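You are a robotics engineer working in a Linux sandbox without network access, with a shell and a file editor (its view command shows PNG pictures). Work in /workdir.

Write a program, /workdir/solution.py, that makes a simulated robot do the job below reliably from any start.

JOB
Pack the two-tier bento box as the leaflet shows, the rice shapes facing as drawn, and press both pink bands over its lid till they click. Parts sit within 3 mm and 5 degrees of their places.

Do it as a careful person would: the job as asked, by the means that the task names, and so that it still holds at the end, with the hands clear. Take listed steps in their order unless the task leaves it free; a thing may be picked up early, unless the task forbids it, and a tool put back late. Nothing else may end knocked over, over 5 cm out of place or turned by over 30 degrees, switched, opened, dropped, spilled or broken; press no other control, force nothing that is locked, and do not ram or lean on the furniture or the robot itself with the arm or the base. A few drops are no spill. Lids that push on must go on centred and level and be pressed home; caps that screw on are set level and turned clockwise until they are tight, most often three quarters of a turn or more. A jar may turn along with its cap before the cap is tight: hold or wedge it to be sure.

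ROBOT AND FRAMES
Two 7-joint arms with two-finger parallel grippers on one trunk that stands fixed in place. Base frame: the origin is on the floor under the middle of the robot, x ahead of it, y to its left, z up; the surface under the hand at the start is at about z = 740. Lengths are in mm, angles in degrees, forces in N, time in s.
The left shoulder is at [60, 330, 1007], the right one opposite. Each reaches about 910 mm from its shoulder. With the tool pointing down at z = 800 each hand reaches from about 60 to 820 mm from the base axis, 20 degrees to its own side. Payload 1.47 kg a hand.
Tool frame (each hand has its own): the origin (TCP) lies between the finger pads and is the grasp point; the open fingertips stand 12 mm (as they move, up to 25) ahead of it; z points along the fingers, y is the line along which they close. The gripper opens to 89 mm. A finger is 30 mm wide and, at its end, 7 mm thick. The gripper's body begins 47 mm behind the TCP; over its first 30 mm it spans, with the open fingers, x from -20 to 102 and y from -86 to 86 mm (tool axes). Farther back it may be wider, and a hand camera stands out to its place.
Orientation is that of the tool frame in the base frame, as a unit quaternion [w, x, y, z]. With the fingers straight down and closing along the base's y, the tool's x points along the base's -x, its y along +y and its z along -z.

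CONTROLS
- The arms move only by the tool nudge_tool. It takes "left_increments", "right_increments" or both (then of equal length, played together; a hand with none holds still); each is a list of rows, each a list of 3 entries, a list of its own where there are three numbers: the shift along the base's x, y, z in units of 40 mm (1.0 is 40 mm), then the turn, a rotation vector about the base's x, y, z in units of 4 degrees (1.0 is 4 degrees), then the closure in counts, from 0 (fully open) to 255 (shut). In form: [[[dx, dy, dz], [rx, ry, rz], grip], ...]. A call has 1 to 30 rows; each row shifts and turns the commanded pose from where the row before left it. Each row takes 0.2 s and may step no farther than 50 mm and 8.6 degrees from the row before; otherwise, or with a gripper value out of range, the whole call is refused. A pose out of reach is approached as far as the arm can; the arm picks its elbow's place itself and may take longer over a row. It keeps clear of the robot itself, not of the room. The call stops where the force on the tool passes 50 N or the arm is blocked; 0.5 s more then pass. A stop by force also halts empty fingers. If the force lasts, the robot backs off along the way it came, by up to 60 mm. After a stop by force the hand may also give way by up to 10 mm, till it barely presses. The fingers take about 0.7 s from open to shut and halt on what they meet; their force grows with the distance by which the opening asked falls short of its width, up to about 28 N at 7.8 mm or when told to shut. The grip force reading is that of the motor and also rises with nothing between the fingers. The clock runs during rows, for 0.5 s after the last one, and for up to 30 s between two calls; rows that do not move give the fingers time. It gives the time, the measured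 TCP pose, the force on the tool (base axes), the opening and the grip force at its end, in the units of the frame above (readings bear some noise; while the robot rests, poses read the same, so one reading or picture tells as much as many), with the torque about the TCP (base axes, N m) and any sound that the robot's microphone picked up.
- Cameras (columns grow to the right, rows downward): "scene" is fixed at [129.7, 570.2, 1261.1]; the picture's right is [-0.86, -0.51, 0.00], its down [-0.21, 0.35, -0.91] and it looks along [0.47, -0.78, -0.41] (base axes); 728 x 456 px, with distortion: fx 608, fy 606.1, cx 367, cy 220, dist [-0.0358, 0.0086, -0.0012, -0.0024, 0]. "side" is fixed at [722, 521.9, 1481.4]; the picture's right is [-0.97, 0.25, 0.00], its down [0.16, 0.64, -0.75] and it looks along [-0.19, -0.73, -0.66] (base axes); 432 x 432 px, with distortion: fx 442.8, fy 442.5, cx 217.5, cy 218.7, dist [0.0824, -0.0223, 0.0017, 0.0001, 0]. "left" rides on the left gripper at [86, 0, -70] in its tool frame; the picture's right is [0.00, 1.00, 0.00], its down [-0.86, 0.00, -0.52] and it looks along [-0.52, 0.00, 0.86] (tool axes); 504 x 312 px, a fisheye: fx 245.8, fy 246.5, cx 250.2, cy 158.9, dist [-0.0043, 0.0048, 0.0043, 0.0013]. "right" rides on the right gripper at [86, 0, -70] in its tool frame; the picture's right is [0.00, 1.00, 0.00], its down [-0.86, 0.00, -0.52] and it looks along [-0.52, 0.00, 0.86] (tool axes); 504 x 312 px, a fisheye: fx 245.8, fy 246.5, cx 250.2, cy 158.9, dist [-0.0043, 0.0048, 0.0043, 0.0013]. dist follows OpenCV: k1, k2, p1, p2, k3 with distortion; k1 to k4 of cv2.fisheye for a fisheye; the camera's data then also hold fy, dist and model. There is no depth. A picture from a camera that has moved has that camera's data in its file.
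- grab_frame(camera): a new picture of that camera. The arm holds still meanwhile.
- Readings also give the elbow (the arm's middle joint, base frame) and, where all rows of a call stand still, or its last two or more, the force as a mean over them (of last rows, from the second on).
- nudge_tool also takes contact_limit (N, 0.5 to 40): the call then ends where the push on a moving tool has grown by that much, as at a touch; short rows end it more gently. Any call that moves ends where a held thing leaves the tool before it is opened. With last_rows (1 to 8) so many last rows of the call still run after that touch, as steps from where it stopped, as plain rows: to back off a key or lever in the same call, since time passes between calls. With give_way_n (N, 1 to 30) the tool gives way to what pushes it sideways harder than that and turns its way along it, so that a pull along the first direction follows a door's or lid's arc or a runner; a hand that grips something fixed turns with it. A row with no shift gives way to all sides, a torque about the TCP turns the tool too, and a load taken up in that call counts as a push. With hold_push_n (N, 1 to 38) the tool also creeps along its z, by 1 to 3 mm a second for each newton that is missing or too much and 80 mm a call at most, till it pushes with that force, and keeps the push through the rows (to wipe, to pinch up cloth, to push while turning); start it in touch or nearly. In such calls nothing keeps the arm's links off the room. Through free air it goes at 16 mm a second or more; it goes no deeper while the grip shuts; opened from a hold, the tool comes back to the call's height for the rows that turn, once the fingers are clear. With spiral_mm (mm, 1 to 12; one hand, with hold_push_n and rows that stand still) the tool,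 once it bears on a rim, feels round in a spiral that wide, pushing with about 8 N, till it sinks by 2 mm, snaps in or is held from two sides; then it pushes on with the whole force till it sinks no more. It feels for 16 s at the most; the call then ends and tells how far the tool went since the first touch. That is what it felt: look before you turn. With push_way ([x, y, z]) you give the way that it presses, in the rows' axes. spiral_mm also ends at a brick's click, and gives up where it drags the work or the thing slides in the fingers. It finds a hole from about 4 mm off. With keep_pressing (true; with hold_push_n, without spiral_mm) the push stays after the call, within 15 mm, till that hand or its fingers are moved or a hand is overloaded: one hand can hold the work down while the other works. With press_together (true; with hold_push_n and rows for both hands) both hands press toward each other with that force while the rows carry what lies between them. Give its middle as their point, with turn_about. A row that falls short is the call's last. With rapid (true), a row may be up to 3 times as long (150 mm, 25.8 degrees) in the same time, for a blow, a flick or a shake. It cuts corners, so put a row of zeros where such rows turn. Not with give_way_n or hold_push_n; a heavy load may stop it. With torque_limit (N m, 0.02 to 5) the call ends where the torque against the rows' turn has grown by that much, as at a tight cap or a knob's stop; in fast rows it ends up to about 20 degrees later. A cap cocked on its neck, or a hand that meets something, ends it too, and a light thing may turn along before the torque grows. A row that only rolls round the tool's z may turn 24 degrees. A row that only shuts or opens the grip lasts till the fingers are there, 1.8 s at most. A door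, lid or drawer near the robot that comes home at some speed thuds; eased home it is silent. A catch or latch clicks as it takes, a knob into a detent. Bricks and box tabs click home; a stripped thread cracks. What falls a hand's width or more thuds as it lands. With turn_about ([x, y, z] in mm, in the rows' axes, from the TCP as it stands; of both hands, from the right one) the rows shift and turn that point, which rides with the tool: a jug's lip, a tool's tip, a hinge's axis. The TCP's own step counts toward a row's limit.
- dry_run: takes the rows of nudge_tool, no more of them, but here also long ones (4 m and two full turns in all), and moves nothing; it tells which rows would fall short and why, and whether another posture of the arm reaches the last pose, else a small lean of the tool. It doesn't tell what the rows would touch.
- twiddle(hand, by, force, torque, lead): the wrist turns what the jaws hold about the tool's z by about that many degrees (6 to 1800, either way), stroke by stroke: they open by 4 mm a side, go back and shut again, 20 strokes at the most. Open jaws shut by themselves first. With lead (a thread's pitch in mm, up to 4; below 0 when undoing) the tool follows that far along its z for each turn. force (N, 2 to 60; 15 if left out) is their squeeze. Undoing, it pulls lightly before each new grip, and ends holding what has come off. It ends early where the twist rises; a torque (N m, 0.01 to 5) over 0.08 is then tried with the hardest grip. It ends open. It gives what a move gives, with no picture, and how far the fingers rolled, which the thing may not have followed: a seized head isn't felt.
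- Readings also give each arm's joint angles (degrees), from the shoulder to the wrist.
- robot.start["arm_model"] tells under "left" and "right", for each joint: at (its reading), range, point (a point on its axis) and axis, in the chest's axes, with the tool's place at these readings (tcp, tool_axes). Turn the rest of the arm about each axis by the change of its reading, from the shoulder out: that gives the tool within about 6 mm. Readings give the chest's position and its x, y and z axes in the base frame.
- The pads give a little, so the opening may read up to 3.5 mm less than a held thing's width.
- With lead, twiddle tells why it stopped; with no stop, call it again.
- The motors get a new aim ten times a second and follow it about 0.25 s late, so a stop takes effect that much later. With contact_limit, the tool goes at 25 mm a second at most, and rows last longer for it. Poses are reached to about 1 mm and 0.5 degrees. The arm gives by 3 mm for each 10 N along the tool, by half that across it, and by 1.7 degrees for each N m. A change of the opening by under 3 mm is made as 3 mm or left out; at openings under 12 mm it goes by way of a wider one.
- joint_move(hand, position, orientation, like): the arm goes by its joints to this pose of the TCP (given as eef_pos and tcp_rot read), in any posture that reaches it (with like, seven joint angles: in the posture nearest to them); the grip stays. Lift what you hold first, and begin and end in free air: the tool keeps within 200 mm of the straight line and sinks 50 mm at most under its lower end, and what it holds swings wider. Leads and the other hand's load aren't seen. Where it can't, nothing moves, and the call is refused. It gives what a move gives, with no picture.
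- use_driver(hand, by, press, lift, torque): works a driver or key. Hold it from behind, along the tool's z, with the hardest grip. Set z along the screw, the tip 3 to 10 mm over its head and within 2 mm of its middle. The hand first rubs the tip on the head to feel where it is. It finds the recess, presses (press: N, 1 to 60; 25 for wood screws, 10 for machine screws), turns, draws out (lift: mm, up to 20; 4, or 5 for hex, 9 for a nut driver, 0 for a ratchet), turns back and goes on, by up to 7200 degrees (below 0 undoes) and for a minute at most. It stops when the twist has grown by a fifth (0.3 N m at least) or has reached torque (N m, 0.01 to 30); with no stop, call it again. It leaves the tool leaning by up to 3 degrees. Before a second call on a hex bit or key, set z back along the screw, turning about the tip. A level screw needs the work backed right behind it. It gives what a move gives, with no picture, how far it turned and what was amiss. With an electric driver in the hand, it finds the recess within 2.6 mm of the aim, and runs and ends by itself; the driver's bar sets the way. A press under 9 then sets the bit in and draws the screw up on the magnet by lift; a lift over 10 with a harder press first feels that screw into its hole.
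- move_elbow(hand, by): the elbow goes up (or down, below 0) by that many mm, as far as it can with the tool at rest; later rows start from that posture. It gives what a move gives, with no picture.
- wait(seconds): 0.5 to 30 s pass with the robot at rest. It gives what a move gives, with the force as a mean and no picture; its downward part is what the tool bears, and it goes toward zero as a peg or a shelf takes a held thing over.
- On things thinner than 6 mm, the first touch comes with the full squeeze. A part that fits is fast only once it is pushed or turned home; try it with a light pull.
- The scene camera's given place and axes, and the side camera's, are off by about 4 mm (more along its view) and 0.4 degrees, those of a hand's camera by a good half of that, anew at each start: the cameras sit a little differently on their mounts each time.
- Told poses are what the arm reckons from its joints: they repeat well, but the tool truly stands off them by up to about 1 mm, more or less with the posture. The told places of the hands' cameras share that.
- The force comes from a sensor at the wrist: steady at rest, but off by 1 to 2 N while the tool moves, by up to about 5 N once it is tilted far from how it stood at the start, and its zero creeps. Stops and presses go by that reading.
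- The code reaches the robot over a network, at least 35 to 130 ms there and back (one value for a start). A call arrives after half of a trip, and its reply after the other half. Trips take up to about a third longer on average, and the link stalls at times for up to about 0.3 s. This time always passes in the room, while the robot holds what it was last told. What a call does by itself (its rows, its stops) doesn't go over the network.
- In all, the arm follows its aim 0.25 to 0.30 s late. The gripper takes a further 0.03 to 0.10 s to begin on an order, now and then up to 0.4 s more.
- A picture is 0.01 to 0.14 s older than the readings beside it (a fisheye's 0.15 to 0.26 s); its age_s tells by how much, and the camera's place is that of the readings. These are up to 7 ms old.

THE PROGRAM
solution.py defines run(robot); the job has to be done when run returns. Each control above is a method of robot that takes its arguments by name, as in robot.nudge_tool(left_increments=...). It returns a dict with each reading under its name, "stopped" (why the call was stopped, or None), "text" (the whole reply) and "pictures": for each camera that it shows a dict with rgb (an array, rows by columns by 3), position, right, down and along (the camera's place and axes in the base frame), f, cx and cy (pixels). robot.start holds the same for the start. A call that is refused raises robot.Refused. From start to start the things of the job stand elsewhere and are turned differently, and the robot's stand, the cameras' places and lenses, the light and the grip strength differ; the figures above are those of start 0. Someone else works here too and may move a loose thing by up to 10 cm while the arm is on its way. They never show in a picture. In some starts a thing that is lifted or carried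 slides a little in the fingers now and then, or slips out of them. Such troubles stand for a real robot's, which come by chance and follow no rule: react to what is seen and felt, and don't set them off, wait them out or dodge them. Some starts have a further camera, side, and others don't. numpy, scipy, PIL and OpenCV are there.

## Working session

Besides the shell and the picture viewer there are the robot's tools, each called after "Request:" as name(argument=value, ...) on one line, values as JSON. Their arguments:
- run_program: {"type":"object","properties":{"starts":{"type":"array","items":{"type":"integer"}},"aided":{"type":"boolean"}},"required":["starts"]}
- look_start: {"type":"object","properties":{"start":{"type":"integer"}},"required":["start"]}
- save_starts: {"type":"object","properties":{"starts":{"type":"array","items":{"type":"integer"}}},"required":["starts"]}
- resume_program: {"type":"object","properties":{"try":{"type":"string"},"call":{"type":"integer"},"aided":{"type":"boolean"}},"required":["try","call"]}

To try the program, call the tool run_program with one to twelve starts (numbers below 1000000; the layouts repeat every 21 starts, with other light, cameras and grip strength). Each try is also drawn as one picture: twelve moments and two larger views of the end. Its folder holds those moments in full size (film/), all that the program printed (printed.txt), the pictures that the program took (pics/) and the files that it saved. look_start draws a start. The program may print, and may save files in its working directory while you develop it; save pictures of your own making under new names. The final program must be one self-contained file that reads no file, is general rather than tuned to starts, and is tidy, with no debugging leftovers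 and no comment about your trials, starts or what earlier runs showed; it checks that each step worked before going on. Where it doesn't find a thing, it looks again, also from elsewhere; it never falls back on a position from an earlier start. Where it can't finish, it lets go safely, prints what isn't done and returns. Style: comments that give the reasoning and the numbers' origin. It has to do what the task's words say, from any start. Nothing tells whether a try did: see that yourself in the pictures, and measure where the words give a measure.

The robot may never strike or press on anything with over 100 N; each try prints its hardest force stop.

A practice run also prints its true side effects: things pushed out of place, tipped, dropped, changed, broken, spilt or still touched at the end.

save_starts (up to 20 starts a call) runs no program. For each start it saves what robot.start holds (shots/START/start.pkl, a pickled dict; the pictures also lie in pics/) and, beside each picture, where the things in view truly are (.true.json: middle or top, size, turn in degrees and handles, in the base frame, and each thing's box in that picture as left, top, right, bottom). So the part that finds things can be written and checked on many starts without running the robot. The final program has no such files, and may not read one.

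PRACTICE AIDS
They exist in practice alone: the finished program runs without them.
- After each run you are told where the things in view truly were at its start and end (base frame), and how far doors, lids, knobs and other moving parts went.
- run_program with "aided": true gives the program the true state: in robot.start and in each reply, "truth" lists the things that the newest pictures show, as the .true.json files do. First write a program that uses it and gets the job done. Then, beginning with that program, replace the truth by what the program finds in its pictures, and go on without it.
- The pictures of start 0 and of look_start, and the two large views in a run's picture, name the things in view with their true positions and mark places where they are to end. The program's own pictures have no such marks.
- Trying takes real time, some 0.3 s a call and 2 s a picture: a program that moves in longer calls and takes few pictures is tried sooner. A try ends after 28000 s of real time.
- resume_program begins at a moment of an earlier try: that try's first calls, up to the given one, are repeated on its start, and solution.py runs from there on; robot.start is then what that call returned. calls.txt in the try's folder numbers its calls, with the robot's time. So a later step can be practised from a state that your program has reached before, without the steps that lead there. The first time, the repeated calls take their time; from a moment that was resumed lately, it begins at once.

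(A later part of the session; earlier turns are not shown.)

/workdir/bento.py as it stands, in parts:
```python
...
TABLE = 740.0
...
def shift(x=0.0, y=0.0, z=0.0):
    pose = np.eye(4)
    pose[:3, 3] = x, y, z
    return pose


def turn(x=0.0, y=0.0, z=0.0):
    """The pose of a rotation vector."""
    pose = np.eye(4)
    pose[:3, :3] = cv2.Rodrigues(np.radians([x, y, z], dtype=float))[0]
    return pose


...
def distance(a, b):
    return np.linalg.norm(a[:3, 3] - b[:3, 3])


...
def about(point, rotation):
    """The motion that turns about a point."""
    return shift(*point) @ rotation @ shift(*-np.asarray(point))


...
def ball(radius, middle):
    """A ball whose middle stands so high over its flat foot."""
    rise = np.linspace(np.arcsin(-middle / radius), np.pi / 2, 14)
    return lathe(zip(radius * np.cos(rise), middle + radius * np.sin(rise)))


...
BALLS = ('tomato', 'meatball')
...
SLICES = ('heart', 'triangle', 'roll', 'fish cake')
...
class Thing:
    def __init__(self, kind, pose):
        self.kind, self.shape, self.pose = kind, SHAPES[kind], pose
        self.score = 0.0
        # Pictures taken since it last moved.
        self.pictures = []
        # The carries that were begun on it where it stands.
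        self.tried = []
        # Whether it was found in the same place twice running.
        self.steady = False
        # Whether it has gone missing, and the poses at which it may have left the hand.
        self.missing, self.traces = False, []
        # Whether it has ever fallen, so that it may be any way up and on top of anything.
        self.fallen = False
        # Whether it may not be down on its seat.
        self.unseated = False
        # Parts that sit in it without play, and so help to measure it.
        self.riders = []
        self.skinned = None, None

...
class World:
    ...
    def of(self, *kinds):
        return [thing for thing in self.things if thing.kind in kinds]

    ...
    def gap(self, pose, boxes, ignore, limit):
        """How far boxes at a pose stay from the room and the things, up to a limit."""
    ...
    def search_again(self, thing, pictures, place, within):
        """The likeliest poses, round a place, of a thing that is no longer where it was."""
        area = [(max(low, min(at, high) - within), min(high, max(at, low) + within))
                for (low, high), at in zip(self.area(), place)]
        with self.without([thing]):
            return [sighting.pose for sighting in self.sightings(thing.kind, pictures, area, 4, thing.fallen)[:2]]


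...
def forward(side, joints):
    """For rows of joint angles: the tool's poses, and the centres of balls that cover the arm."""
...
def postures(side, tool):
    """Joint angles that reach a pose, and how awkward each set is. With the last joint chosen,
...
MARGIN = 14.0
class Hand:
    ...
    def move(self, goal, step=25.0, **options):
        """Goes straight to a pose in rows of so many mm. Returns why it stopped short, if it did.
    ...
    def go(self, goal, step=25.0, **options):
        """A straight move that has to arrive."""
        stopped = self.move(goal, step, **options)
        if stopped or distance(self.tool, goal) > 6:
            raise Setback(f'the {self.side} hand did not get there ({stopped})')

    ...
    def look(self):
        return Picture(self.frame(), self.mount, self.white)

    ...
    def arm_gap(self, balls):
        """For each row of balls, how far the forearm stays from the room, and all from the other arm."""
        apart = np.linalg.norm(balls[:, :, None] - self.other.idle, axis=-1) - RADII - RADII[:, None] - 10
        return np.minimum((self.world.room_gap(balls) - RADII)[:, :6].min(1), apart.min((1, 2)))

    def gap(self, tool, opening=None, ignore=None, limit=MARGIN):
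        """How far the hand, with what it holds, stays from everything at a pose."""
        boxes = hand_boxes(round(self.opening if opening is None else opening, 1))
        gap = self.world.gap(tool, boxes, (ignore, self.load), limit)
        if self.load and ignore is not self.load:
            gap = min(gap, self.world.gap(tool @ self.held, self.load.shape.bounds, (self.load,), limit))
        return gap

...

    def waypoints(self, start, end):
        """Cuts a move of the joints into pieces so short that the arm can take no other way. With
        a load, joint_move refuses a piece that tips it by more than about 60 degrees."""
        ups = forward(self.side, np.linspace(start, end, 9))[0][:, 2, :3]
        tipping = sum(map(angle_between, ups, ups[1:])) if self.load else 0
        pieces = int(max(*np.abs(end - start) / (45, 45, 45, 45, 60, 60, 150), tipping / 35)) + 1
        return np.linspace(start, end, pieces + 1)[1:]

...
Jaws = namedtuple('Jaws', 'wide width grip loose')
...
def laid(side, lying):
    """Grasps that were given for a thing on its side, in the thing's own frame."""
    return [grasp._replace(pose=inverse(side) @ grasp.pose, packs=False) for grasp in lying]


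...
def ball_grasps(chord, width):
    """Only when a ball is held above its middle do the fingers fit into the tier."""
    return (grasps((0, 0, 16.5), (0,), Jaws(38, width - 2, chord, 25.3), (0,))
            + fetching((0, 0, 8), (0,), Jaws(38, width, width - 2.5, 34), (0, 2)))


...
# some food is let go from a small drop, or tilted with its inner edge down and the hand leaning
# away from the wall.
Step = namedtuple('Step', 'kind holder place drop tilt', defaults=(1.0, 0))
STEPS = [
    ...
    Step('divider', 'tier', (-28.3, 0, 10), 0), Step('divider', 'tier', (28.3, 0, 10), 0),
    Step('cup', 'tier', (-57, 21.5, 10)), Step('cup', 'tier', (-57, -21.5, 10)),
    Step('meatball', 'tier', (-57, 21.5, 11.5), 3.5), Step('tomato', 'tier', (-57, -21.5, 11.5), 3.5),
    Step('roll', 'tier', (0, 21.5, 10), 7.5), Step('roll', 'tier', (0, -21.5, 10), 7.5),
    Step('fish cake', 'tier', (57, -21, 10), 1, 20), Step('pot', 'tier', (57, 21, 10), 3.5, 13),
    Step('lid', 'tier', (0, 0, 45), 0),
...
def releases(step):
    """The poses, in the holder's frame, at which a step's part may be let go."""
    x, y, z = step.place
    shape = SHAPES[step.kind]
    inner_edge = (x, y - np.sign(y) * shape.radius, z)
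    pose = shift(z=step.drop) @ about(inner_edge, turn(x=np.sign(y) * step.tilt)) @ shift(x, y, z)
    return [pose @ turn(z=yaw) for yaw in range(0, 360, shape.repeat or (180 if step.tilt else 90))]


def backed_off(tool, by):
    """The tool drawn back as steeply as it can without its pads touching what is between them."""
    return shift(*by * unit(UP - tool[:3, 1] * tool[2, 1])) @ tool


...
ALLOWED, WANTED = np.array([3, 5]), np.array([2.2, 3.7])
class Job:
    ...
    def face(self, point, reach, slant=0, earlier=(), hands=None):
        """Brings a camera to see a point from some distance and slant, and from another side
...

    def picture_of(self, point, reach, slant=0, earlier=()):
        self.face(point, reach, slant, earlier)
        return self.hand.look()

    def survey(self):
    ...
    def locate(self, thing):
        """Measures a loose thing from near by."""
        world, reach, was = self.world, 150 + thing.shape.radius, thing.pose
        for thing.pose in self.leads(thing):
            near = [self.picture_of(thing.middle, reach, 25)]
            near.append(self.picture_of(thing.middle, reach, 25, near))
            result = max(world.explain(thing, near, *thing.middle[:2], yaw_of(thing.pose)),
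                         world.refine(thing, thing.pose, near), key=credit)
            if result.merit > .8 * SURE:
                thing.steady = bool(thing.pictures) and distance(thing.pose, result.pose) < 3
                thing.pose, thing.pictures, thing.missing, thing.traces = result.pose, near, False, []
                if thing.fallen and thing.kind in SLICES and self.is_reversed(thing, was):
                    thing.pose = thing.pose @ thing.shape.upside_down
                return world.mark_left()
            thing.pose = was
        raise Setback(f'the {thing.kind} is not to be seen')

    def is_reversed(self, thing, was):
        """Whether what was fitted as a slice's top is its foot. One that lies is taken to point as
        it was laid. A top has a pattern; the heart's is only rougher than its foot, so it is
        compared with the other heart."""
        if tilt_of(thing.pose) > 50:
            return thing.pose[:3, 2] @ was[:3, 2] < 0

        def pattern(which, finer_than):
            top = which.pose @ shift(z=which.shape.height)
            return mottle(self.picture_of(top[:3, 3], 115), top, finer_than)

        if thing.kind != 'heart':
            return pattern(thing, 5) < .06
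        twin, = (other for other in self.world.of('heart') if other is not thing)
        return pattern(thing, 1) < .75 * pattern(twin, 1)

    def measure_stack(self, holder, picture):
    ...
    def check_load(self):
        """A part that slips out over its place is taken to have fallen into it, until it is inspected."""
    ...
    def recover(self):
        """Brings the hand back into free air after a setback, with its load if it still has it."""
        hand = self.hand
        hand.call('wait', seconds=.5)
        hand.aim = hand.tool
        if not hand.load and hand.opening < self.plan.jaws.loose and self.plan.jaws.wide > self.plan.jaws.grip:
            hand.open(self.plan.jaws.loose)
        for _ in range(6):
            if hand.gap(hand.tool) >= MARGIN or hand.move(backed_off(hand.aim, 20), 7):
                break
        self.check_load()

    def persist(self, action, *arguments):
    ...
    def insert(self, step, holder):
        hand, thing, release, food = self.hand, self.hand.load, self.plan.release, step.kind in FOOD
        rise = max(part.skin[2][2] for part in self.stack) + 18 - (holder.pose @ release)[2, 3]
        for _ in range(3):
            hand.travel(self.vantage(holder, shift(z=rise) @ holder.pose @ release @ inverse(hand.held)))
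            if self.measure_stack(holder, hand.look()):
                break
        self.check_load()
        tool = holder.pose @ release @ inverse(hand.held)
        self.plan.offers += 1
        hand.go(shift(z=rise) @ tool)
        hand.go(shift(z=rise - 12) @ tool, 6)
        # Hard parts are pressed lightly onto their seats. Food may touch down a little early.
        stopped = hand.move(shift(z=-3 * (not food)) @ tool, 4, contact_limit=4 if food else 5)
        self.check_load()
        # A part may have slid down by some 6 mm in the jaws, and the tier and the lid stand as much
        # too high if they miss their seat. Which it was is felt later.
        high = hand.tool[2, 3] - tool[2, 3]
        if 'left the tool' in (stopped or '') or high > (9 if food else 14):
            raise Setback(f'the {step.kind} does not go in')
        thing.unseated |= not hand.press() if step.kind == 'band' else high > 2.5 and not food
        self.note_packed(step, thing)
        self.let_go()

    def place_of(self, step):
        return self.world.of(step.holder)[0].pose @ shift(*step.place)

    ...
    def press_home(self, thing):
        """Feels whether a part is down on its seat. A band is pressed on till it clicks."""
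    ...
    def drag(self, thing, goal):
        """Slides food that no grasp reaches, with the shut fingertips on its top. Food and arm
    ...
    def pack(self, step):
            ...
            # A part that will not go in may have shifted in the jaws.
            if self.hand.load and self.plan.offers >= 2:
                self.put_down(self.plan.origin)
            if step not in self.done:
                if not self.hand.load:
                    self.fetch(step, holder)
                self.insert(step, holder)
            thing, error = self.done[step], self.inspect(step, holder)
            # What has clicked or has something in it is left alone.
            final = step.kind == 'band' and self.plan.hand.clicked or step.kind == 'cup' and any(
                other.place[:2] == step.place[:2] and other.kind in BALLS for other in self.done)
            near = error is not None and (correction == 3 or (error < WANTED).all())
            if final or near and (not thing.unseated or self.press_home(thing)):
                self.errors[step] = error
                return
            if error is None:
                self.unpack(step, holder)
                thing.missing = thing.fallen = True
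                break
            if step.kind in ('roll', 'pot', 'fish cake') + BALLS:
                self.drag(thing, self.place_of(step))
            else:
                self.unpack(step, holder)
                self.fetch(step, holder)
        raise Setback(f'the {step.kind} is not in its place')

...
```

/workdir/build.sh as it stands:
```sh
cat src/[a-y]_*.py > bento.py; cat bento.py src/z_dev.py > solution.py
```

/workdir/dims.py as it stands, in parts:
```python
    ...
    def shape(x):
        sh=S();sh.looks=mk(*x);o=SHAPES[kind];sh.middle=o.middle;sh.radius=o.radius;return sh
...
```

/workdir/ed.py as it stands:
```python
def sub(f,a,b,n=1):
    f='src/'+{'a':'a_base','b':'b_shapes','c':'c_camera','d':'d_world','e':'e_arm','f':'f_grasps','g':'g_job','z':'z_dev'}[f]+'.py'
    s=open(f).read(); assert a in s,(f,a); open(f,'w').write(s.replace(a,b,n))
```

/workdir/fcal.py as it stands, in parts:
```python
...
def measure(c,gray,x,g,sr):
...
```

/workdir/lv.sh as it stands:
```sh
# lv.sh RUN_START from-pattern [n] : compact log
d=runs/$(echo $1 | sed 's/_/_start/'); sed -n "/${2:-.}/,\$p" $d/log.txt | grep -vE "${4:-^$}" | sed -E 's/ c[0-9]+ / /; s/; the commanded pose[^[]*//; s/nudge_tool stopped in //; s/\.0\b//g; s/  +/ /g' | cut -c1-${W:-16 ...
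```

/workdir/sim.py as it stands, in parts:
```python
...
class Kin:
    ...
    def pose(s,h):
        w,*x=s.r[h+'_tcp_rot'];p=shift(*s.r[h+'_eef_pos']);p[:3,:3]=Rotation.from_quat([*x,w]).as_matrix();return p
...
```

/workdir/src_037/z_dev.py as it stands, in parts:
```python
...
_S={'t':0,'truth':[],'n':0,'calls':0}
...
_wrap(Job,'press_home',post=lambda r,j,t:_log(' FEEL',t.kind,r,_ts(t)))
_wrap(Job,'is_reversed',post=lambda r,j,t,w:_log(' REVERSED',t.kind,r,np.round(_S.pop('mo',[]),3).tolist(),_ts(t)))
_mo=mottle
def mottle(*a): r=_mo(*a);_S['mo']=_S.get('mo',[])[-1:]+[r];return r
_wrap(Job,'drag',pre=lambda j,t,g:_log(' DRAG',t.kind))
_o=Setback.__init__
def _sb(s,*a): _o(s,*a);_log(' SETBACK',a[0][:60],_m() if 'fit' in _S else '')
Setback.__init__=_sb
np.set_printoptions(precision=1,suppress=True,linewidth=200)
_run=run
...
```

```bash
cd /workdir && cat > p10.py <<'EOF'
from ed import sub
sub('g','''    def picture_of(self, point, reach, slant=0, earlier=()):
        self.face(point, reach, slant, earlier)
        return self.hand.look()
''','''    def picture_of(self, *view):
        self.face(*view)
        return self.hand.look()

    def pictures_of(self, count, point, reach, slant=0, hands=None):
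        pictures = []
        for _ in range(count):
            pictures.append(self.picture_of(point, reach, slant, pictures, hands))
        return pictures
''')
sub('g','''            pictures = []
            for _ in range(3):
                pictures.append(self.picture_of(np.array([x, y, TABLE]), 300, 15, pictures))
            yield from self.world.search_again(thing, pictures, (x, y), 150)
''','''            pictures = self.pictures_of(3, np.array([x, y, TABLE]), 300, 15)
            yield from self.world.search_again(thing, pictures, (x, y), 150)
''')
sub('g','''            near = [self.picture_of(thing.middle, reach, 25)]
            near.append(self.picture_of(thing.middle, reach, 25, near))
''','''            near = self.pictures_of(2, thing.middle, reach, 25)
''')
sub('g','''        it was laid. A top has a pattern; the heart's is only rougher than its foot, so it is
        compared with the other heart."""''','''        it was laid. A top has a dot or a spiral, which gives rings of over 2, while a plain foot
        gives about 1. A heart's foot only shows two thirds of the top's roughness, so it is compared
        with the other heart, through the same camera."""''')
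sub('g','''        def pattern(which, finer_than):
            top = which.pose @ shift(z=which.shape.height)
            return mottle(self.picture_of(top[:3, 3], 115), top, finer_than)

        if thing.kind != 'heart':
            return pattern(thing, 5) < .06
        twin, = (other for other in self.world.of('heart') if other is not thing)
        return pattern(thing, 1) < .75 * pattern(twin, 1)
''','''        def rate(measure, which, count):
            top, hands = which.pose @ shift(z=which.shape.height), list(zip(self.hands, (20, 0)))
            return np.mean([measure(picture, top) for picture in self.pictures_of(count, top[:3, 3], 115, 0, hands)])

        if thing.kind != 'heart':
            return rate(rings, thing, 1) < 1.5
        twin, = (other for other in self.world.of('heart') if other is not thing)
        return rate(roughness, thing, 3) < .8 * rate(roughness, twin, 3)
''')
# 2. recover
sub('g','''        for _ in range(6):
            if hand.gap(hand.tool) >= MARGIN or hand.move(backed_off(hand.aim, 20), 7):
                break
        self.check_load()
''','''        ways_out = itertools.takewhile(hand.is_near, [backed_off(hand.tool, by) for by in range(20, 121, 20)])
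        hand.move(max([hand.tool, *ways_out], key=hand.gap), 7)
        self.check_load()
''')
sub('e','''    def waypoints(self, start, end):''','''    def is_near(self, tool):
        """Whether the arm gets to a pose in much the posture that it has, with room to spare."""
        joints, _ = postures(self.side, tool)
        alike = joints[np.abs(joints - self.joints).max(1) < 25]
        now = self.arm_gap(forward(self.side, self.joints)[1])[0]
        return len(alike) > 0 and np.median(self.arm_gap(forward(self.side, alike)[1])) > min(now - 3, 5)

    def waypoints(self, start, end):''')
# 3, 4. release offsets
sub('f','Jaws(38, width - 2, chord, 25.3)','Jaws(38, width - 2, chord, chord + 3.2)')
sub('f','''# away from the wall.
Step = namedtuple('Step', 'kind holder place drop tilt', defaults=(1.0, 0))''','''# away from the wall. A tilted part slides inward as it rights itself, so it is let go farther out.
Step = namedtuple('Step', 'kind holder place drop tilt outward', defaults=(1.0, 0, 0))''')
sub('f',"Step('cup', 'tier', (-57, 21.5, 10)), Step('cup', 'tier', (-57, -21.5, 10)),","Step('cup', 'tier', (-57, 21.5, 10), outward=.5), Step('cup', 'tier', (-57, -21.5, 10), outward=.5),")
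sub('f',"Step('meatball', 'tier', (-57, 21.5, 11.5), 3.5), Step('tomato', 'tier', (-57, -21.5, 11.5), 3.5),","Step('meatball', 'tier', (-56.7, 21.5, 11.5), 3.5), Step('tomato', 'tier', (-56.7, -21.5, 11.5), 3.5),")
sub('f',"(57, -21, 10), 1, 20), Step('pot', 'tier', (57, 21, 10), 3.5, 13),","(57, -21, 10), 1, 20, 2), Step('pot', 'tier', (57, 21, 10), 3.5, 13, .8),")
sub('f',"pose = shift(z=step.drop) @ about(inner_edge, turn(x=np.sign(y) * step.tilt)) @ shift(x, y, z)","pose = about(inner_edge, turn(x=np.sign(y) * step.tilt)) @ shift(x, y, z)\n    pose = shift(0, np.sign(y) * step.outward, step.drop) @ pose")
sub('g','''        hand.go(shift(z=rise) @ tool)
        hand.go(shift(z=rise - 12) @ tool, 6)
''','''        # With a ball the fingers fill the compartment. They pass the rim 8 mm before the divider's
        # top, so coming in at a slant gives them more room at both.
        aside = holder.pose[:2, 0] * 4 * (step.kind in BALLS)
        hand.go(shift(*aside, rise) @ tool)
        hand.go(shift(*aside, rise - 12) @ tool, 6)
''')
sub('g','''            # What has clicked or has something in it is left alone.
            final = step.kind == 'band' and self.plan.hand.clicked or step.kind == 'cup' and any(
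                other.place[:2] == step.place[:2] and other.kind in BALLS for other in self.done)
            near = error is not None and (correction == 3 or (error < WANTED).all())
            if final or near and (not thing.unseated or self.press_home(thing)):
''','''            ball = next((part for part in self.stack if part.kind in BALLS and distance(part.pose, thing.pose) < 15), None)
            # A band that has clicked is home, and a cup is there if its ball is.
            sure = step.kind == 'band' and self.plan.hand.clicked or step.kind == 'cup' and ball and error is None
            near = error is not None and (correction == 3 or (error < WANTED).all())
            if sure or near and (not thing.unseated or self.press_home(thing)):
''')
sub('g','''            if step.kind in ('roll', 'pot', 'fish cake') + BALLS:
                self.drag(thing, self.place_of(step))
''','''            if ball:
                self.drag(ball, shift(*(self.place_of(step) - thing.pose)[:2, 3]) @ ball.pose)
            elif step.kind in SLICES + ('pot',) and error[1] < WANTED[1]:
                self.drag(thing, self.place_of(step))
''')
sub('z','''_mo=mottle
def mottle(*a): r=_mo(*a);_S['mo']=_S.get('mo',[])[-1:]+[r];return r
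''','''_mo=mottle
def mottle(*a): r=_mo(*a);_S['mo']=[r];return r
def _rec(f):
    def g(*a): r=f(*a);_S.setdefault('face',[]).append(r);return r
    return g
rings,roughness=_rec(rings),_rec(roughness)
''')
sub('z',"_S.pop('mo',[])","_S.pop('face',[])")
EOF
python p10.py && sh build.sh && grep -n "picture_of(" src/*.py; cat sim.py | head -60; W=150 sh lv.sh 037_27 "== triangle" 45 "stack|load|grip"
```

```text
src/g_job.py:70:    def picture_of(self, *view):
src/g_job.py:77:            pictures.append(self.picture_of(point, reach, slant, pictures, hands))
src/g_job.py:110:        return [self.picture_of(np.array([x + 30, y, TABLE]), 270, 30) for aims in SURVEY.values() for x, y in aims]
src/g_job.py:333:        self.measure_stack(box, self.picture_of(box.middle, 220))
src/g_job.py:446:            pictures.append(self.picture_of(carry(thing.pose, thing.shape.height * UP), 125 + thing.shape.radius,
# kinematic test of the planner on all layouts, perception replaced by the survey's poses
import sys,pickle,time,numpy as np,traceback
import bento
from bento import *
np.set_printoptions(precision=0,suppress=True,linewidth=200)
WORLDS=pickle.load(open('worlds.pkl','rb'))
class Kin:
    class Refused(Exception): pass
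    def __init__(s,st):
        s.start=pickle.load(open(f'shots/{st}/start.pkl','rb'));s.r={k:v for k,v in s.start.items() if k!='pictures'};s.t=0;s.notes=[]
    def pose(s,h):
        w,*x=s.r[h+'_tcp_rot'];p=shift(*s.r[h+'_eef_pos']);p[:3,:3]=Rotation.from_quat([*x,w]).as_matrix();return p
    def put(s,h,p,like):
        J,_=postures(h,p)
        if len(J):
            D=J-like;d=np.maximum(np.abs(D[:,[1,3,4,5,6]]).max(1),np.abs(D[:,0]+D[:,2]));s.r[h+'_joint angles']=J[d.argmin()]
            if d.min()>25: s.notes.append(f'jump{d.min():.0f}:{[f.name for f in traceback.extract_stack() if f.name not in ("w","go","move")][-5:-4]}{like}{J[d.argmin()]}')
        else: s.notes.append('unreach')
        x,y,z,w=Rotation.from_matrix(p[:3,:3]).as_quat();s.r[h+'_tcp_rot']=[w,x,y,z];s.r[h+'_eef_pos']=p[:3,3]
    def nudge_tool(s,**k):
        for h in('left','right'):
            if h+'_increments' in k:
                p=s.pose(h)
                for d,r,g in k[h+'_increments']: p=shift(*np.array(d)*40)@about(p[:3,3],turn(*np.array(r)*4))@p;s.t+=.2
                s.put(h,p,np.array(s.r[h+'_joint angles']));c,w=zip(*COUNTS[::-1]);s.r[h+'_grip_width']=float(np.interp(g,c,w))
        s.t+=.6;return dict(s.r,stopped=None,heard='snap' if 'hold_push_n' in k else None)
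    def joint_move(s,hand,position,orientation,like):
        s.t+=1+np.abs(np.array(like)-s.r[hand+'_joint angles']).max()/50
        s.r[hand+'_eef_pos'],s.r[hand+'_tcp_rot'],s.r[hand+'_joint angles']=position,orientation,like;return dict(s.r,stopped=None)
    def wait(s,seconds): s.t+=seconds;return dict(s.r,stopped=None)
bento.ball_in_cup=lambda t,p:t.pose
bento.fit=lambda t,start,*a,**k:Fit(start,1,1,99)
World.explain=lambda s,t,*a:Fit(t.pose,1,1,99)
World.refine=lambda s,t,*a,**k:Fit(t.pose,1,1,99)
Hand.look=lambda h:View(h.lens,h.tool,h.opening,h.mount)
_g=Hand.grasp
def g(h,t,jaws,held): h.open(jaws.grip);h.opening=h.robot.r[h.side+'_grip_width']=jaws.width;h.load,h.held=t,held;h.squeeze=h.robot.r[h.side+'_grasp_force']=5
Hand.grasp=g
Job.check_load=lambda j:None
Hand.press=lambda h:True
OUT=[]
def wrapm(c,n,f):
    o=getattr(c,n)
    def w(*a,**k): f(*a,**k);return o(*a,**k)
    setattr(c,n,w)
wrapm(Job,'take',lambda j,p:OUT.append((p.thing.kind[:4] if p.release is not None else '*'+p.thing.kind[:4].upper())+p.hand.side[0].upper()*(p.release is None)+(f'{tilt_of(p.thing.pose@inverse(p.held)@DOWN):.0f}/{tilt_of(p.goal@inverse(p.held)@DOWN):.0f}' if p.release is None else '')))
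wrapm(Job,'make_room',lambda j,t,*a:OUT.append('ROOM'))
_o=Setback.__init__
def _sb(s,*a): _o(s,*a);OUT.append(f'[{a[0]}:{[f.name for f in traceback.extract_stack() if f.name!='w'][-4:-2]}]')
Setback.__init__=_sb
def make(st):
    R=Kin(st);j=Job(R);W=j.world;T,W.wall,W.left=WORLDS[st];W.things=[Thing(k,p) for k,p in T];W.floor=TABLE
    D=W.of('divider')
    for d in D: d.pose[2,3]=748
    if not W.of('rack'): W.things.append(Thing('rack',shift(*np.mean([d.pose[:2,3] for d in D],0),TABLE)@turn(z=yaw_of(D[0].pose))))
    W.mark_left()
    for h in j.hands: R.joint_move(h.side,REST[h.side][:3,3],[1,0,0,0],postures(h.side,REST[h.side])[0][0]);R.put(h.side,REST[h.side],h.posture(REST[h.side])[0] if h.posture(REST[h.side]) else 0);h.read(R.r);h.aim=h.tool;h.settle()
    R.notes=[]
    return R,j
def one(st):
279s p34 == triangle (0, 0, 4)
290s p36 locate triangle 386.1,-344.2,740 y-102.4 t0 m0.58 | true [385, -340, 753] y18 t0 err [ 1.1 -4.2 0.2] dy-0.4
290s p36 take right 390.1,-345.1,773.8 y-102.4 t0 [54.6 41.6 39.4 48. ]
299s p37 hover 385.6,-343.5,739.4 y-102.2 t0 m0.59 e0.68 w0.55 | true [385, -340, 753] y18 t0 err [ 0.6 -3.5 -0.4] dy-0.2
302s p37 .. row 1 (right hand): the held thing left the tool[([389.2, -344.3, 775.7], [-0.3, 0, -0.6])]
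302s p37 SETBACK the right hand did not get there (stopped in row 1 (right ha m0.59 e0.68 w0.55
304s p37 == triangle (0, 0, 4)
315s p38 release 341.1,-36.2,746.1 y-90.2 t0.1 [-0.3 -0.1 -0.5] 2.1
336s p41 RESULT triangle [2.4 0.8] -1.8,1.6,0 y-0.8 t0 m0.59 e0.71 w0.66 true [-1.4 1. ] y119 t0 z744
345s p43 locate triangle 342.6,-36.7,744 y29 t0 m0.44 | true [340, -33, 757] y29 t0 err [ 2.6 -3.7 0.2] dy-0
345s p43 ASIDE triangle
345s p43 ROOM triangle
345s p43 DRAG triangle
381s p43 .. row 5 (right hand): touch [([342.5, -36.4, 794.1], [-0.1, -0.1, 2.6])]
392s p45 locate triangle 340.2,-38.6,744 y149 t0 m0.23 | true [338, -35, 757] y29 t0 err [ 2.2 -3.6 0.2] dy-0
392s p45 take right 344.3,-38.7,777.8 y-91 t0 [54.6 41.6 39.4 48. ]
400s p46 .. row 3 (right hand): touch [([345.1, -37.2, 798.8], [-0.4, -0.6, 1])]
400s p46 SETBACK something is in the way at the triangle m0.46 e0.60 w0.41
404s p46 == triangle (0, 0, 4)
411s p48 locate triangle 341.5,-37.5,744 y-90.8 t0 m0.36 | true [339, -34, 757] y29 t0 err [ 2.5 -3.5 0.2] dy0.2
411s p48 ASIDE triangle
411s p48 take right 342.5,-41.9,783.1 y74.2 t15 [57.4 44.4 42.2 50.8]
441s p49 hover 341.4,-38.5,743.4 y-91.2 t0 m0.46 e0.60 w0.55 | true [339, -34, 757] y29 t0 err [ 2.4 -4.5 -0.4] dy-0.2
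452s p49 release 339.9,-278.3,741 y14.9 t0.2 [ 0. -0.1 -0.6] 2.1
462s p51 locate triangle 340.1,-277.8,740 y136.1 t0 m0.56 | true [337, -281, 753] y136 t0 err [3.1 3.2 0.2] dy0.1
462s p51 take right 344.1,-278.8,773.8 y-103.9 t0 [54.6 41.6 39.4 48. ]
469s p52 hover 339.6,-277.5,739.3 y136.1 t0 m0.56 e0.59 w0.44 | true [337, -281, 753] y136 t0 err [ 2.6 3.5 -0.5] dy0.1
471s p52 .. row 1 (right hand): the held thing left the tool[([344.3, -278.8, 773.6], [-0.3, -0.1, -0.7])]
486s p53 release 342.8,-38.3,745.5 y150.2 t0.3 [-0.3 0. -0.6] 1.8
494s p54 RESULT triangle [0.4 0.5] -0.3,0.2,0 y0.5 t0 m0.57 e0.65 w0.62 true [-0.6 0. ] y240 t0 z744
494s p54 == heart (57, 0, 4)
508s p56 locate heart 732,-265.4,749 y75 t0 m0.58 | true [732, -265, 762] y75 t0 err [ 0. -0.4 0.1] dy-0
508s p56 take right 732,-265.4,782.9 y75 t0 [53.7 40.7 38.5 47.1]
517s p57 hover 731.9,-265.8,748.6 y74.7 t0 m0.47 e0.61 w0.53 | true [732, -265, 762] y75 t0 err [-0.1 -0.8 -0.3] dy-0.3
534s p58 release 342.7,-95.3,745.7 y-90.2 t0.2 [-0.2 -0.1 -0.8] 5.2
542s p59 RESULT heart [0.7 0.1] -0.2,-0.7,0 y-0.1 t0 m0.31 e0.61 w0.57 true [ 0. -0.9] y0 t0 z744
542s p59 == heart (-57, 0, 4)
547s p60 RESULT heart [0.9 0.9] -0.3,-0.8,0 y0.9 t0 m0.34 e0.65 w0.60 true [-1. -1.1] y1 t0 z744
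547s p60 == triangle (0, 0, 4)
550s p61 RESULT triangle [0.5 0.8] -0.4,0.4,0 y0.8 t0 m0.61 e0.66 w0.63 true [-0.6 0. ] y240 t0 z744
550s p61 == tier (0, 0, 39)
565s p63 locate tier 770.8,99,740 y75.2 t0 m0.70 | true [771, 99, 766] y-105 t0 err [-0.2 -0. -0.5] dy0.2
565s p63 take left 726.4,110.7,800.6 y75.2 t0 [22 4 0 14]
570s p64 SETBACK the tier has moved m0.00 e0.02 w0.01
573s p64 == tier (0, 0, 39)
```

```bash
cd /workdir; export OMP_NUM_THREADS=1; (python sim.py 1 10 > /tmp/s1.txt 2>&1 &) ; python sim.py 16 17 2>&1 | cut -c1-400; sleep 10; cut -c1-400 /tmp/s1.txt
```

```text
16 744s real43 box [340. -18.] *BOXR0/0 *HEARR11/15 *HEARR15/15 *MEATR15/15 []
17 791s real53 box [340. -20.] *BOXR0/0 *HEARR33/33 *TOMAR15/15 *ROLLR24/24 *FISHR16/33 []
10 752s real40 box [340. -20.] *BOXR0/0 *MEATR15/15 *ROLLR15/15 []
```

Request:
run_program(starts=[22,16,19,9,31,32,34,35], aided=true)

```text
start 22: the program ran to its end; ended at 283 s after 208 calls; force stops 0; side effects: none; picture: runs/038_start22/film.png
truly, at the start (base frame, mm): bento box middle [672.0, -107.0, 763.0], turned -90.0 degrees; upper bento tier middle [717.0, 97.0, 766.0], turned 75.0 degrees; bento lid middle [800.0, -125.0, 760.0], turned -92.0 degrees; green divider middle [564.0, 146.0, 764.0], turned -116.0 degrees; green divider middle [547.0, 110.0, 764.0], turned -116.0 degrees; green divider middle [529.0, 74.0, 764.0], turned -116.0 degrees; green divider middle [512.0, 38.0, 764.0], turned -116.0 degrees; heart onigiri middle [590.0, -464.0, 753.0], turned 21.0 degrees; heart onigiri middle [510.0, -378.0, 762.0], turned 105.0 degrees; triangle onigiri middle [444.0, -243.0, 753.0], turned 119.0 degrees; orange food cup middle [422.0, -427.0, 750.0], turned -60.0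 degrees; omelette roll middle [842.0, -436.0, 758.0], turned 139.0 degrees; orange food cup middle [419.0, -340.0, 750.0], turned 128.0 degrees; omelette roll middle [616.0, -391.0, 762.0], turned 129.0 degrees; cherry tomato middle [658.0, -246.0, 752.0], turned 40.0 degrees; meatball middle [758.0, -228.0, 752.0], turned 136.0 degrees
truly, at the end (base frame, mm): bento box middle [320.0, -38.0, 763.0], turned 90.0 degrees; upper bento tier middle [717.0, 97.0, 766.0], turned 75.0 degrees; bento lid middle [800.0, -125.0, 760.0], turned -92.0 degrees; green divider middle [564.0, 146.0, 764.0], turned -116.0 degrees; green divider middle [547.0, 110.0, 764.0], turned -116.0 degrees; green divider middle [536.0, 89.0, 759.0], turned 66.0 degrees; green divider middle [320.0, -10.0, 761.0], turned -90.0 degrees; heart onigiri middle [590.0, -464.0, 753.0], turned 21.0 degrees; heart onigiri middle [510.0, -378.0, 762.0], turned 105.0 degrees; triangle onigiri middle [444.0, -243.0, 753.0], turned 119.0 degrees; orange food cup middle [422.0, -427.0, 750.0], turned -60.0 degrees; omelette roll middle [842.0, -436.0, 758.0], turned 139.0 degrees; orange food cup middle [419.0, -340.0, 750.0], turned 128.0 degrees; omelette roll middle [616.0, -391.0, 762.0], turned 129.0 degrees; cherry tomato middle [658.0, -246.0, 752.0], turned 40.0 degrees; meatball middle [758.0, -228.0, 752.0], turned 136.0 degrees
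Giving up: no hand can take the divider.
Not packed: divider, heart, triangle, heart, tier, divider, divider, cup, cup, meatball, tomato, roll, roll, fish cake, pot, lid, band, band.
end 283s calls 208 pics 43 real 323

start 16: the program ran to its end; ended at 1224 s after 922 calls; force stops 0; side effects: none; picture: runs/038_start16/film.png
truly, at the start (base frame, mm): bento box middle [673.0, -120.0, 763.0], turned -91.0 degrees; upper bento tier middle [747.0, 95.0, 766.0], turned 93.0 degrees; bento lid middle [800.0, -125.0, 760.0], turned -92.0 degrees; green divider middle [639.0, 140.0, 764.0], turned -119.0 degrees; green divider middle [619.0, 105.0, 764.0], turned -119.0 degrees; green divider middle [600.0, 70.0, 764.0], turned -119.0 degrees; green divider middle [580.0, 35.0, 764.0], turned -119.0 degrees; heart onigiri middle [389.0, -410.0, 753.0], turned 17.0 degrees; heart onigiri middle [568.0, -230.0, 761.0], turned -62.0 degrees; triangle onigiri middle [382.0, -190.0, 753.0], turned -30.0 degrees; orange food cup middle [827.0, -389.0, 759.0], turned -18.0 degrees; omelette roll middle [692.0, -270.0, 762.0], turned 36.0 degrees; orange food cup middle [358.0, -306.0, 750.0], turned -104.0 degrees; omelette roll middle [614.0, -327.0, 762.0], turned 42.0 degrees; cherry tomato middle [554.0, -323.0, 761.0], turned -137.0 degrees; meatball middle [708.0, -461.0, 752.0], turned 166.0 degrees
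truly, at the end (base frame, mm): bento box middle [338.0, -15.0, 762.0], turned -90.0 degrees; upper bento tier middle [338.0, -14.0, 804.0], turned 90.0 degrees; bento lid middle [338.0, -15.0, 843.0], turned -90.0 degrees; green divider middle [338.0, -43.0, 805.0], turned -90.0 degrees; green divider middle [338.0, 14.0, 805.0], turned -90.0 degrees; green divider middle [339.0, -43.0, 760.0], turned -90.0 degrees; green divider middle [338.0, 14.0, 760.0], turned -90.0 degrees; heart onigiri middle [338.0, -72.0, 757.0], turned -90.0 degrees; heart onigiri middle [338.0, 42.0, 757.0], turned -90.0 degrees; triangle onigiri middle [343.0, -14.0, 757.0], turned -90.0 degrees; orange food cup middle [316.0, 41.0, 799.0], turned -154.0 degrees; omelette roll middle [317.0, -15.0, 802.0], turned -11.0 degrees; orange food cup middle [359.0, 42.0, 799.0], turned 167.0 degrees; omelette roll middle [359.0, -14.0, 802.0], turned 87.0 degrees; cherry tomato middle [316.0, 43.0, 805.0], turned -166.0 degrees; meatball middle [360.0, 41.0, 805.0], turned 165.0 degrees
end 1224s calls 922 pics 142 real 1082

start 19: the program ran to its end; ended at 1338 s after 986 calls; force stops 0; side effects: none; picture: runs/038_start19/film.png
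truly, at the start (base frame, mm): bento box middle [670.0, -125.0, 763.0], turned -90.0 degrees; upper bento tier middle [768.0, 92.0, 766.0], turned -84.0 degrees; bento lid middle [800.0, -125.0, 760.0], turned -92.0 degrees; green divider middle [624.0, 165.0, 764.0], turned -83.0 degrees; green divider middle [629.0, 126.0, 764.0], turned -83.0 degrees; green divider middle [634.0, 86.0, 764.0], turned -83.0 degrees; green divider middle [639.0, 46.0, 764.0], turned -83.0 degrees; heart onigiri middle [422.0, -16.0, 753.0], turned 63.0 degrees; heart onigiri middle [504.0, -215.0, 753.0], turned 113.0 degrees; triangle onigiri middle [563.0, -21.0, 753.0], turned -92.0 degrees; orange food cup middle [408.0, -178.0, 750.0], turned 111.0 degrees; omelette roll middle [684.0, -287.0, 762.0], turned -122.0 degrees; orange food cup middle [469.0, -293.0, 750.0], turned 66.0 degrees; omelette roll middle [676.0, -463.0, 753.0], turned 102.0 degrees; cherry tomato middle [383.0, -364.0, 752.0], turned 52.0 degrees; meatball middle [857.0, -427.0, 752.0], turned -50.0 degrees
truly, at the end (base frame, mm): bento box middle [301.0, 104.0, 762.0], turned -91.0 degrees; upper bento tier middle [301.0, 103.0, 804.0], turned 89.0 degrees; bento lid middle [301.0, 103.0, 843.0], turned 89.0 degrees; green divider middle [301.0, 76.0, 760.0], turned -91.0 degrees; green divider middle [301.0, 132.0, 760.0], turned -91.0 degrees; green divider middle [302.0, 132.0, 805.0], turned -91.0 degrees; green divider middle [301.0, 75.0, 805.0], turned -91.0 degrees; heart onigiri middle [302.0, 161.0, 757.0], turned -91.0 degrees; heart onigiri middle [300.0, 47.0, 757.0], turned -91.0 degrees; triangle onigiri middle [300.0, 99.0, 757.0], turned 150.0 degrees; orange food cup middle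 [323.0, 160.0, 799.0], turned -63.0 degrees; omelette roll middle [322.0, 103.0, 802.0], turned -107.0 degrees; orange food cup middle [280.0, 159.0, 799.0], turned -68.0 degrees; omelette roll middle [279.0, 104.0, 802.0], turned 116.0 degrees; cherry tomato middle [281.0, 161.0, 805.0], turned -10.0 degrees; meatball middle [323.0, 160.0, 805.0], turned 73.0 degrees
end 1338s calls 986 pics 162 real 1213

start 9: the program ran to its end; ended at 598 s after 447 calls; force stops 1, the hardest at 62 N; side effects: none; picture: runs/038_start9/film.png
truly, at the start (base frame, mm): bento box middle [670.0, -125.0, 763.0], turned -90.0 degrees; upper bento tier middle [512.0, 61.0, 766.0], turned 81.0 degrees; bento lid middle [800.0, -125.0, 760.0], turned -92.0 degrees; green divider middle [747.0, 167.0, 764.0], turned -95.0 degrees; green divider middle [743.0, 128.0, 764.0], turned -95.0 degrees; green divider middle [740.0, 88.0, 764.0], turned -95.0 degrees; green divider middle [736.0, 48.0, 764.0], turned -95.0 degrees; heart onigiri middle [523.0, -317.0, 762.0], turned 168.0 degrees; heart onigiri middle [690.0, -466.0, 753.0], turned 21.0 degrees; triangle onigiri middle [384.0, -293.0, 753.0], turned 124.0 degrees; orange food cup middle [394.0, -132.0, 750.0], turned 8.0 degrees; omelette roll middle [776.0, -325.0, 762.0], turned -1.0 degrees; orange food cup middle [772.0, -436.0, 759.0], turned 3.0 degrees; omelette roll middle [700.0, -391.0, 762.0], turned 53.0 degrees; cherry tomato middle [827.0, -270.0, 761.0], turned -150.0 degrees; meatball middle [462.0, -379.0, 752.0], turned -111.0 degrees
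truly, at the end (base frame, mm): bento box middle [596.0, -129.0, 762.0], turned -81.0 degrees; upper bento tier middle [298.0, 3.0, 766.0], turned 180.0 degrees; bento lid middle [800.0, -125.0, 760.0], turned -92.0 degrees; green divider middle [747.0, 167.0, 764.0], turned -95.0 degrees; green divider middle [743.0, 128.0, 764.0], turned -95.0 degrees; green divider middle [740.0, 88.0, 764.0], turned -95.0 degrees; green divider middle [284.0, -307.0, 742.0], turned -4.0 degrees; heart onigiri middle [523.0, -317.0, 762.0], turned 168.0 degrees; heart onigiri middle [690.0, -466.0, 753.0], turned 21.0 degrees; triangle onigiri middle [384.0, -293.0, 753.0], turned 124.0 degrees; orange food cup middle [387.0, -83.0, 750.0], turned 7.0 degrees; omelette roll middle [776.0, -325.0, 762.0], turned -1.0 degrees; orange food cup middle [772.0, -436.0, 759.0], turned 3.0 degrees; omelette roll middle [700.0, -391.0, 762.0], turned 53.0 degrees; cherry tomato middle [827.0, -270.0, 761.0], turned -150.0 degrees; meatball middle [462.0, -379.0, 752.0], turned -111.0 degrees
Giving up: the jaws missed the divider.
Not packed: divider, divider, heart, triangle, heart, tier, divider, divider, cup, cup, meatball, tomato, roll, roll, fish cake, pot, lid, band, band.
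end 598s calls 447 pics 80 real 544

start 31: the program crashed; ended at 2148 s after 951 calls; force stops 0; side effects: none; picture: runs/038_start31/film.png
truly, at the start (base frame, mm): bento box middle [665.0, -146.0, 763.0], turned -89.0 degrees; upper bento tier middle [737.0, 129.0, 766.0], turned -76.0 degrees; bento lid middle [785.0, -108.0, 760.0], turned -90.0 degrees; green divider middle [568.0, 149.0, 764.0], turned -77.0 degrees; green divider middle [577.0, 110.0, 764.0], turned -77.0 degrees; green divider middle [586.0, 71.0, 764.0], turned -77.0 degrees; green divider middle [595.0, 32.0, 764.0], turned -77.0 degrees; heart onigiri middle [718.0, -281.0, 762.0], turned 41.0 degrees; heart onigiri middle [430.0, -265.0, 753.0], turned -177.0 degrees; triangle onigiri middle [629.0, -437.0, 762.0], turned 108.0 degrees; orange food cup middle [506.0, -212.0, 750.0], turned 114.0 degrees; omelette roll middle [386.0, -335.0, 753.0], turned 164.0 degrees; orange food cup middle [763.0, -429.0, 759.0], turned 80.0 degrees; omelette roll middle [820.0, -312.0, 762.0], turned -152.0 degrees; cherry tomato middle [398.0, -182.0, 752.0], turned 139.0 degrees; meatball middle [530.0, -418.0, 761.0], turned -127.0 degrees
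truly, at the end (base frame, mm): bento box middle [342.0, -16.0, 762.0], turned -90.0 degrees; upper bento tier middle [342.0, -17.0, 804.0], turned -90.0 degrees; bento lid middle [785.0, -108.0, 760.0], turned -90.0 degrees; green divider middle [341.0, -46.0, 805.0], turned -90.0 degrees; green divider middle [342.0, 11.0, 805.0], turned -90.0 degrees; green divider middle [343.0, -44.0, 760.0], turned -90.0 degrees; green divider middle [343.0, 12.0, 760.0], turned -90.0 degrees; heart onigiri middle [341.0, -74.0, 757.0], turned -90.0 degrees; heart onigiri middle [341.0, 41.0, 757.0], turned -91.0 degrees; triangle onigiri middle [341.0, -19.0, 757.0], turned 150.0 degrees; orange food cup middle [367.0, 39.0, 799.0], turned -141.0 degrees; omelette roll middle [386.0, -335.0, 753.0], turned 164.0 degrees; orange food cup middle [329.0, 40.0, 799.0], turned -171.0 degrees; omelette roll middle [820.0, -312.0, 762.0], turned -152.0 degrees; cherry tomato middle [398.0, -182.0, 752.0], turned 139.0 degrees; meatball middle [530.0, -418.0, 761.0], turned -127.0 degrees

start 32: the program ran to its end; ended at 1639 s after 1219 calls; force stops 0; side effects: none; picture: runs/038_start32/film.png
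truly, at the start (base frame, mm): bento box middle [670.0, -175.0, 763.0], turned -90.0 degrees; upper bento tier middle [676.0, 81.0, 766.0], turned -78.0 degrees; bento lid middle [800.0, -175.0, 760.0], turned -92.0 degrees; green divider middle [495.0, 47.0, 764.0], turned -99.0 degrees; green divider middle [489.0, 8.0, 764.0], turned -99.0 degrees; green divider middle [483.0, -32.0, 764.0], turned -99.0 degrees; green divider middle [477.0, -72.0, 764.0], turned -99.0 degrees; heart onigiri middle [476.0, -277.0, 753.0], turned 56.0 degrees; heart onigiri middle [544.0, -435.0, 762.0], turned 84.0 degrees; triangle onigiri middle [357.0, -317.0, 753.0], turned 28.0 degrees; orange food cup middle [652.0, -314.0, 759.0], turned 131.0 degrees; omelette roll middle [678.0, -522.0, 753.0], turned -64.0 degrees; orange food cup middle [566.0, -347.0, 759.0], turned -102.0 degrees; omelette roll middle [385.0, -468.0, 753.0], turned -33.0 degrees; cherry tomato middle [591.0, -537.0, 752.0], turned -105.0 degrees; meatball middle [553.0, -261.0, 752.0], turned -85.0 degrees
truly, at the end (base frame, mm): bento box middle [318.0, -46.0, 762.0], turned -89.0 degrees; upper bento tier middle [318.0, -45.0, 804.0], turned -89.0 degrees; bento lid middle [318.0, -45.0, 843.0], turned 91.0 degrees; green divider middle [318.0, -73.0, 805.0], turned -89.0 degrees; green divider middle [318.0, -17.0, 805.0], turned -89.0 degrees; green divider middle [318.0, -74.0, 760.0], turned -89.0 degrees; green divider middle [318.0, -17.0, 760.0], turned -89.0 degrees; heart onigiri middle [317.0, 11.0, 757.0], turned -89.0 degrees; heart onigiri middle [319.0, -103.0, 757.0], turned -89.0 degrees; triangle onigiri middle [316.0, -41.0, 757.0], turned 30.0 degrees; orange food cup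 middle [296.0, 10.0, 799.0], turned -36.0 degrees; omelette roll middle [297.0, -46.0, 802.0], turned -49.0 degrees; orange food cup middle [339.0, 13.0, 799.0], turned 125.0 degrees; omelette roll middle [340.0, -44.0, 802.0], turned -62.0 degrees; cherry tomato middle [297.0, 12.0, 805.0], turned -135.0 degrees; meatball middle [338.0, 12.0, 805.0], turned -150.0 degrees
end 1638s calls 1219 pics 218 real 1496

start 34: the program ran to its end; ended at 1581 s after 1106 calls; force stops 3, the hardest at 73 N; side effects: bento meatball is still touched; picture: runs/038_start34/film.png
truly, at the start (base frame, mm): bento box middle [670.0, -125.0, 763.0], turned -90.0 degrees; upper bento tier middle [740.0, 123.0, 766.0], turned -52.0 degrees; bento lid middle [800.0, -125.0, 760.0], turned -92.0 degrees; green divider middle [530.0, 161.0, 764.0], turned -61.0 degrees; green divider middle [549.0, 126.0, 764.0], turned -61.0 degrees; green divider middle [568.0, 91.0, 764.0], turned -61.0 degrees; green divider middle [587.0, 56.0, 764.0], turned -61.0 degrees; heart onigiri middle [439.0, -199.0, 753.0], turned -86.0 degrees; heart onigiri middle [559.0, -343.0, 762.0], turned -176.0 degrees; triangle onigiri middle [644.0, -410.0, 762.0], turned 35.0 degrees; orange food cup middle [457.0, -389.0, 750.0], turned -73.0 degrees; omelette roll middle [435.0, -327.0, 753.0], turned -177.0 degrees; orange food cup middle [762.0, -405.0, 759.0], turned -14.0 degrees; omelette roll middle [644.0, -286.0, 762.0], turned -107.0 degrees; cherry tomato middle [871.0, -389.0, 752.0], turned -22.0 degrees; meatball middle [801.0, -227.0, 753.0], turned -173.0 degrees
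truly, at the end (base frame, mm): bento box middle [352.0, -58.0, 762.0], turned -95.0 degrees; upper bento tier middle [352.0, -59.0, 804.0], turned -95.0 degrees; bento lid middle [800.0, -125.0, 760.0], turned -92.0 degrees; green divider middle [350.0, -86.0, 805.0], turned -95.0 degrees; green divider middle [354.0, -30.0, 805.0], turned -95.0 degrees; green divider middle [355.0, -29.0, 760.0], turned -95.0 degrees; green divider middle [350.0, -86.0, 760.0], turned -95.0 degrees; heart onigiri middle [355.0, 2.0, 757.0], turned -94.0 degrees; heart onigiri middle [347.0, -112.0, 757.0], turned -95.0 degrees; triangle onigiri middle [357.0, -55.0, 757.0], turned -95.0 degrees; orange food cup middle [376.0, 1.0, 799.0], turned 165.0 degrees; omelette roll middle [435.0, -327.0, 753.0], turned -177.0 degrees; orange food cup middle [333.0, 4.0, 799.0], turned -152.0 degrees; omelette roll middle [644.0, -286.0, 762.0], turned -107.0 degrees; cherry tomato middle [871.0, -389.0, 752.0], turned -22.0 degrees; meatball middle [321.0, -300.0, 970.0], turned 110.0 degrees
Giving up: the meatball is not to be seen.
Not packed: meatball, tomato, roll, roll, fish cake, pot, lid, band, band.
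end 1581s calls 1106 pics 239 real 2124

start 35: the program ran to its end; ended at 1813 s after 1386 calls; force stops 0; side effects: none; picture: runs/038_start35/film.png
truly, at the start (base frame, mm): bento box middle [674.0, -228.0, 763.0], turned -90.0 degrees; upper bento tier middle [766.0, 6.0, 766.0], turned 100.0 degrees; bento lid middle [798.0, -209.0, 760.0], turned -89.0 degrees; green divider middle [556.0, 33.0, 764.0], turned -54.0 degrees; green divider middle [580.0, 0.0, 764.0], turned -54.0 degrees; green divider middle [604.0, -32.0, 764.0], turned -54.0 degrees; green divider middle [627.0, -64.0, 764.0], turned -54.0 degrees; heart onigiri middle [414.0, -328.0, 753.0], turned 126.0 degrees; heart onigiri middle [484.0, -492.0, 756.0], turned -128.0 degrees; triangle onigiri middle [534.0, -414.0, 762.0], turned 65.0 degrees; orange food cup middle [629.0, -389.0, 759.0], turned -90.0 degrees; omelette roll middle [655.0, -469.0, 762.0], turned 42.0 degrees; orange food cup middle [720.0, -352.0, 756.0], turned 125.0 degrees; omelette roll middle [718.0, -497.0, 762.0], turned 87.0 degrees; cherry tomato middle [836.0, -543.0, 752.0], turned -150.0 degrees; meatball middle [728.0, -570.0, 752.0], turned 50.0 degrees
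truly, at the end (base frame, mm): bento box middle [341.0, -34.0, 762.0], turned -90.0 degrees; upper bento tier middle [341.0, -34.0, 804.0], turned 90.0 degrees; bento lid middle [798.0, -209.0, 760.0], turned -89.0 degrees; green divider middle [341.0, -5.0, 760.0], turned -90.0 degrees; green divider middle [341.0, -63.0, 760.0], turned -90.0 degrees; green divider middle [341.0, -5.0, 805.0], turned -90.0 degrees; green divider middle [341.0, -63.0, 805.0], turned 90.0 degrees; heart onigiri middle [340.0, 23.0, 757.0], turned -91.0 degrees; heart onigiri middle [341.0, -91.0, 757.0], turned -91.0 degrees; triangle onigiri middle [339.0, -37.0, 757.0], turned 150.0 degrees; orange food cup middle [363.0, 23.0, 799.0], turned 135.0 degrees; omelette roll middle [655.0, -469.0, 762.0], turned 42.0 degrees; orange food cup middle [320.0, 24.0, 799.0], turned -163.0 degrees; omelette roll middle [718.0, -497.0, 762.0], turned 87.0 degrees; cherry tomato middle [380.0, -236.0, 752.0], turned -15.0 degrees; meatball middle [363.0, 23.0, 805.0], turned 64.0 degrees
Giving up: the tomato is not to be seen.
Not packed: tomato, roll, roll, fish cake, pot, lid, band, band.
end 1813s calls 1386 pics 320 real 1470
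```

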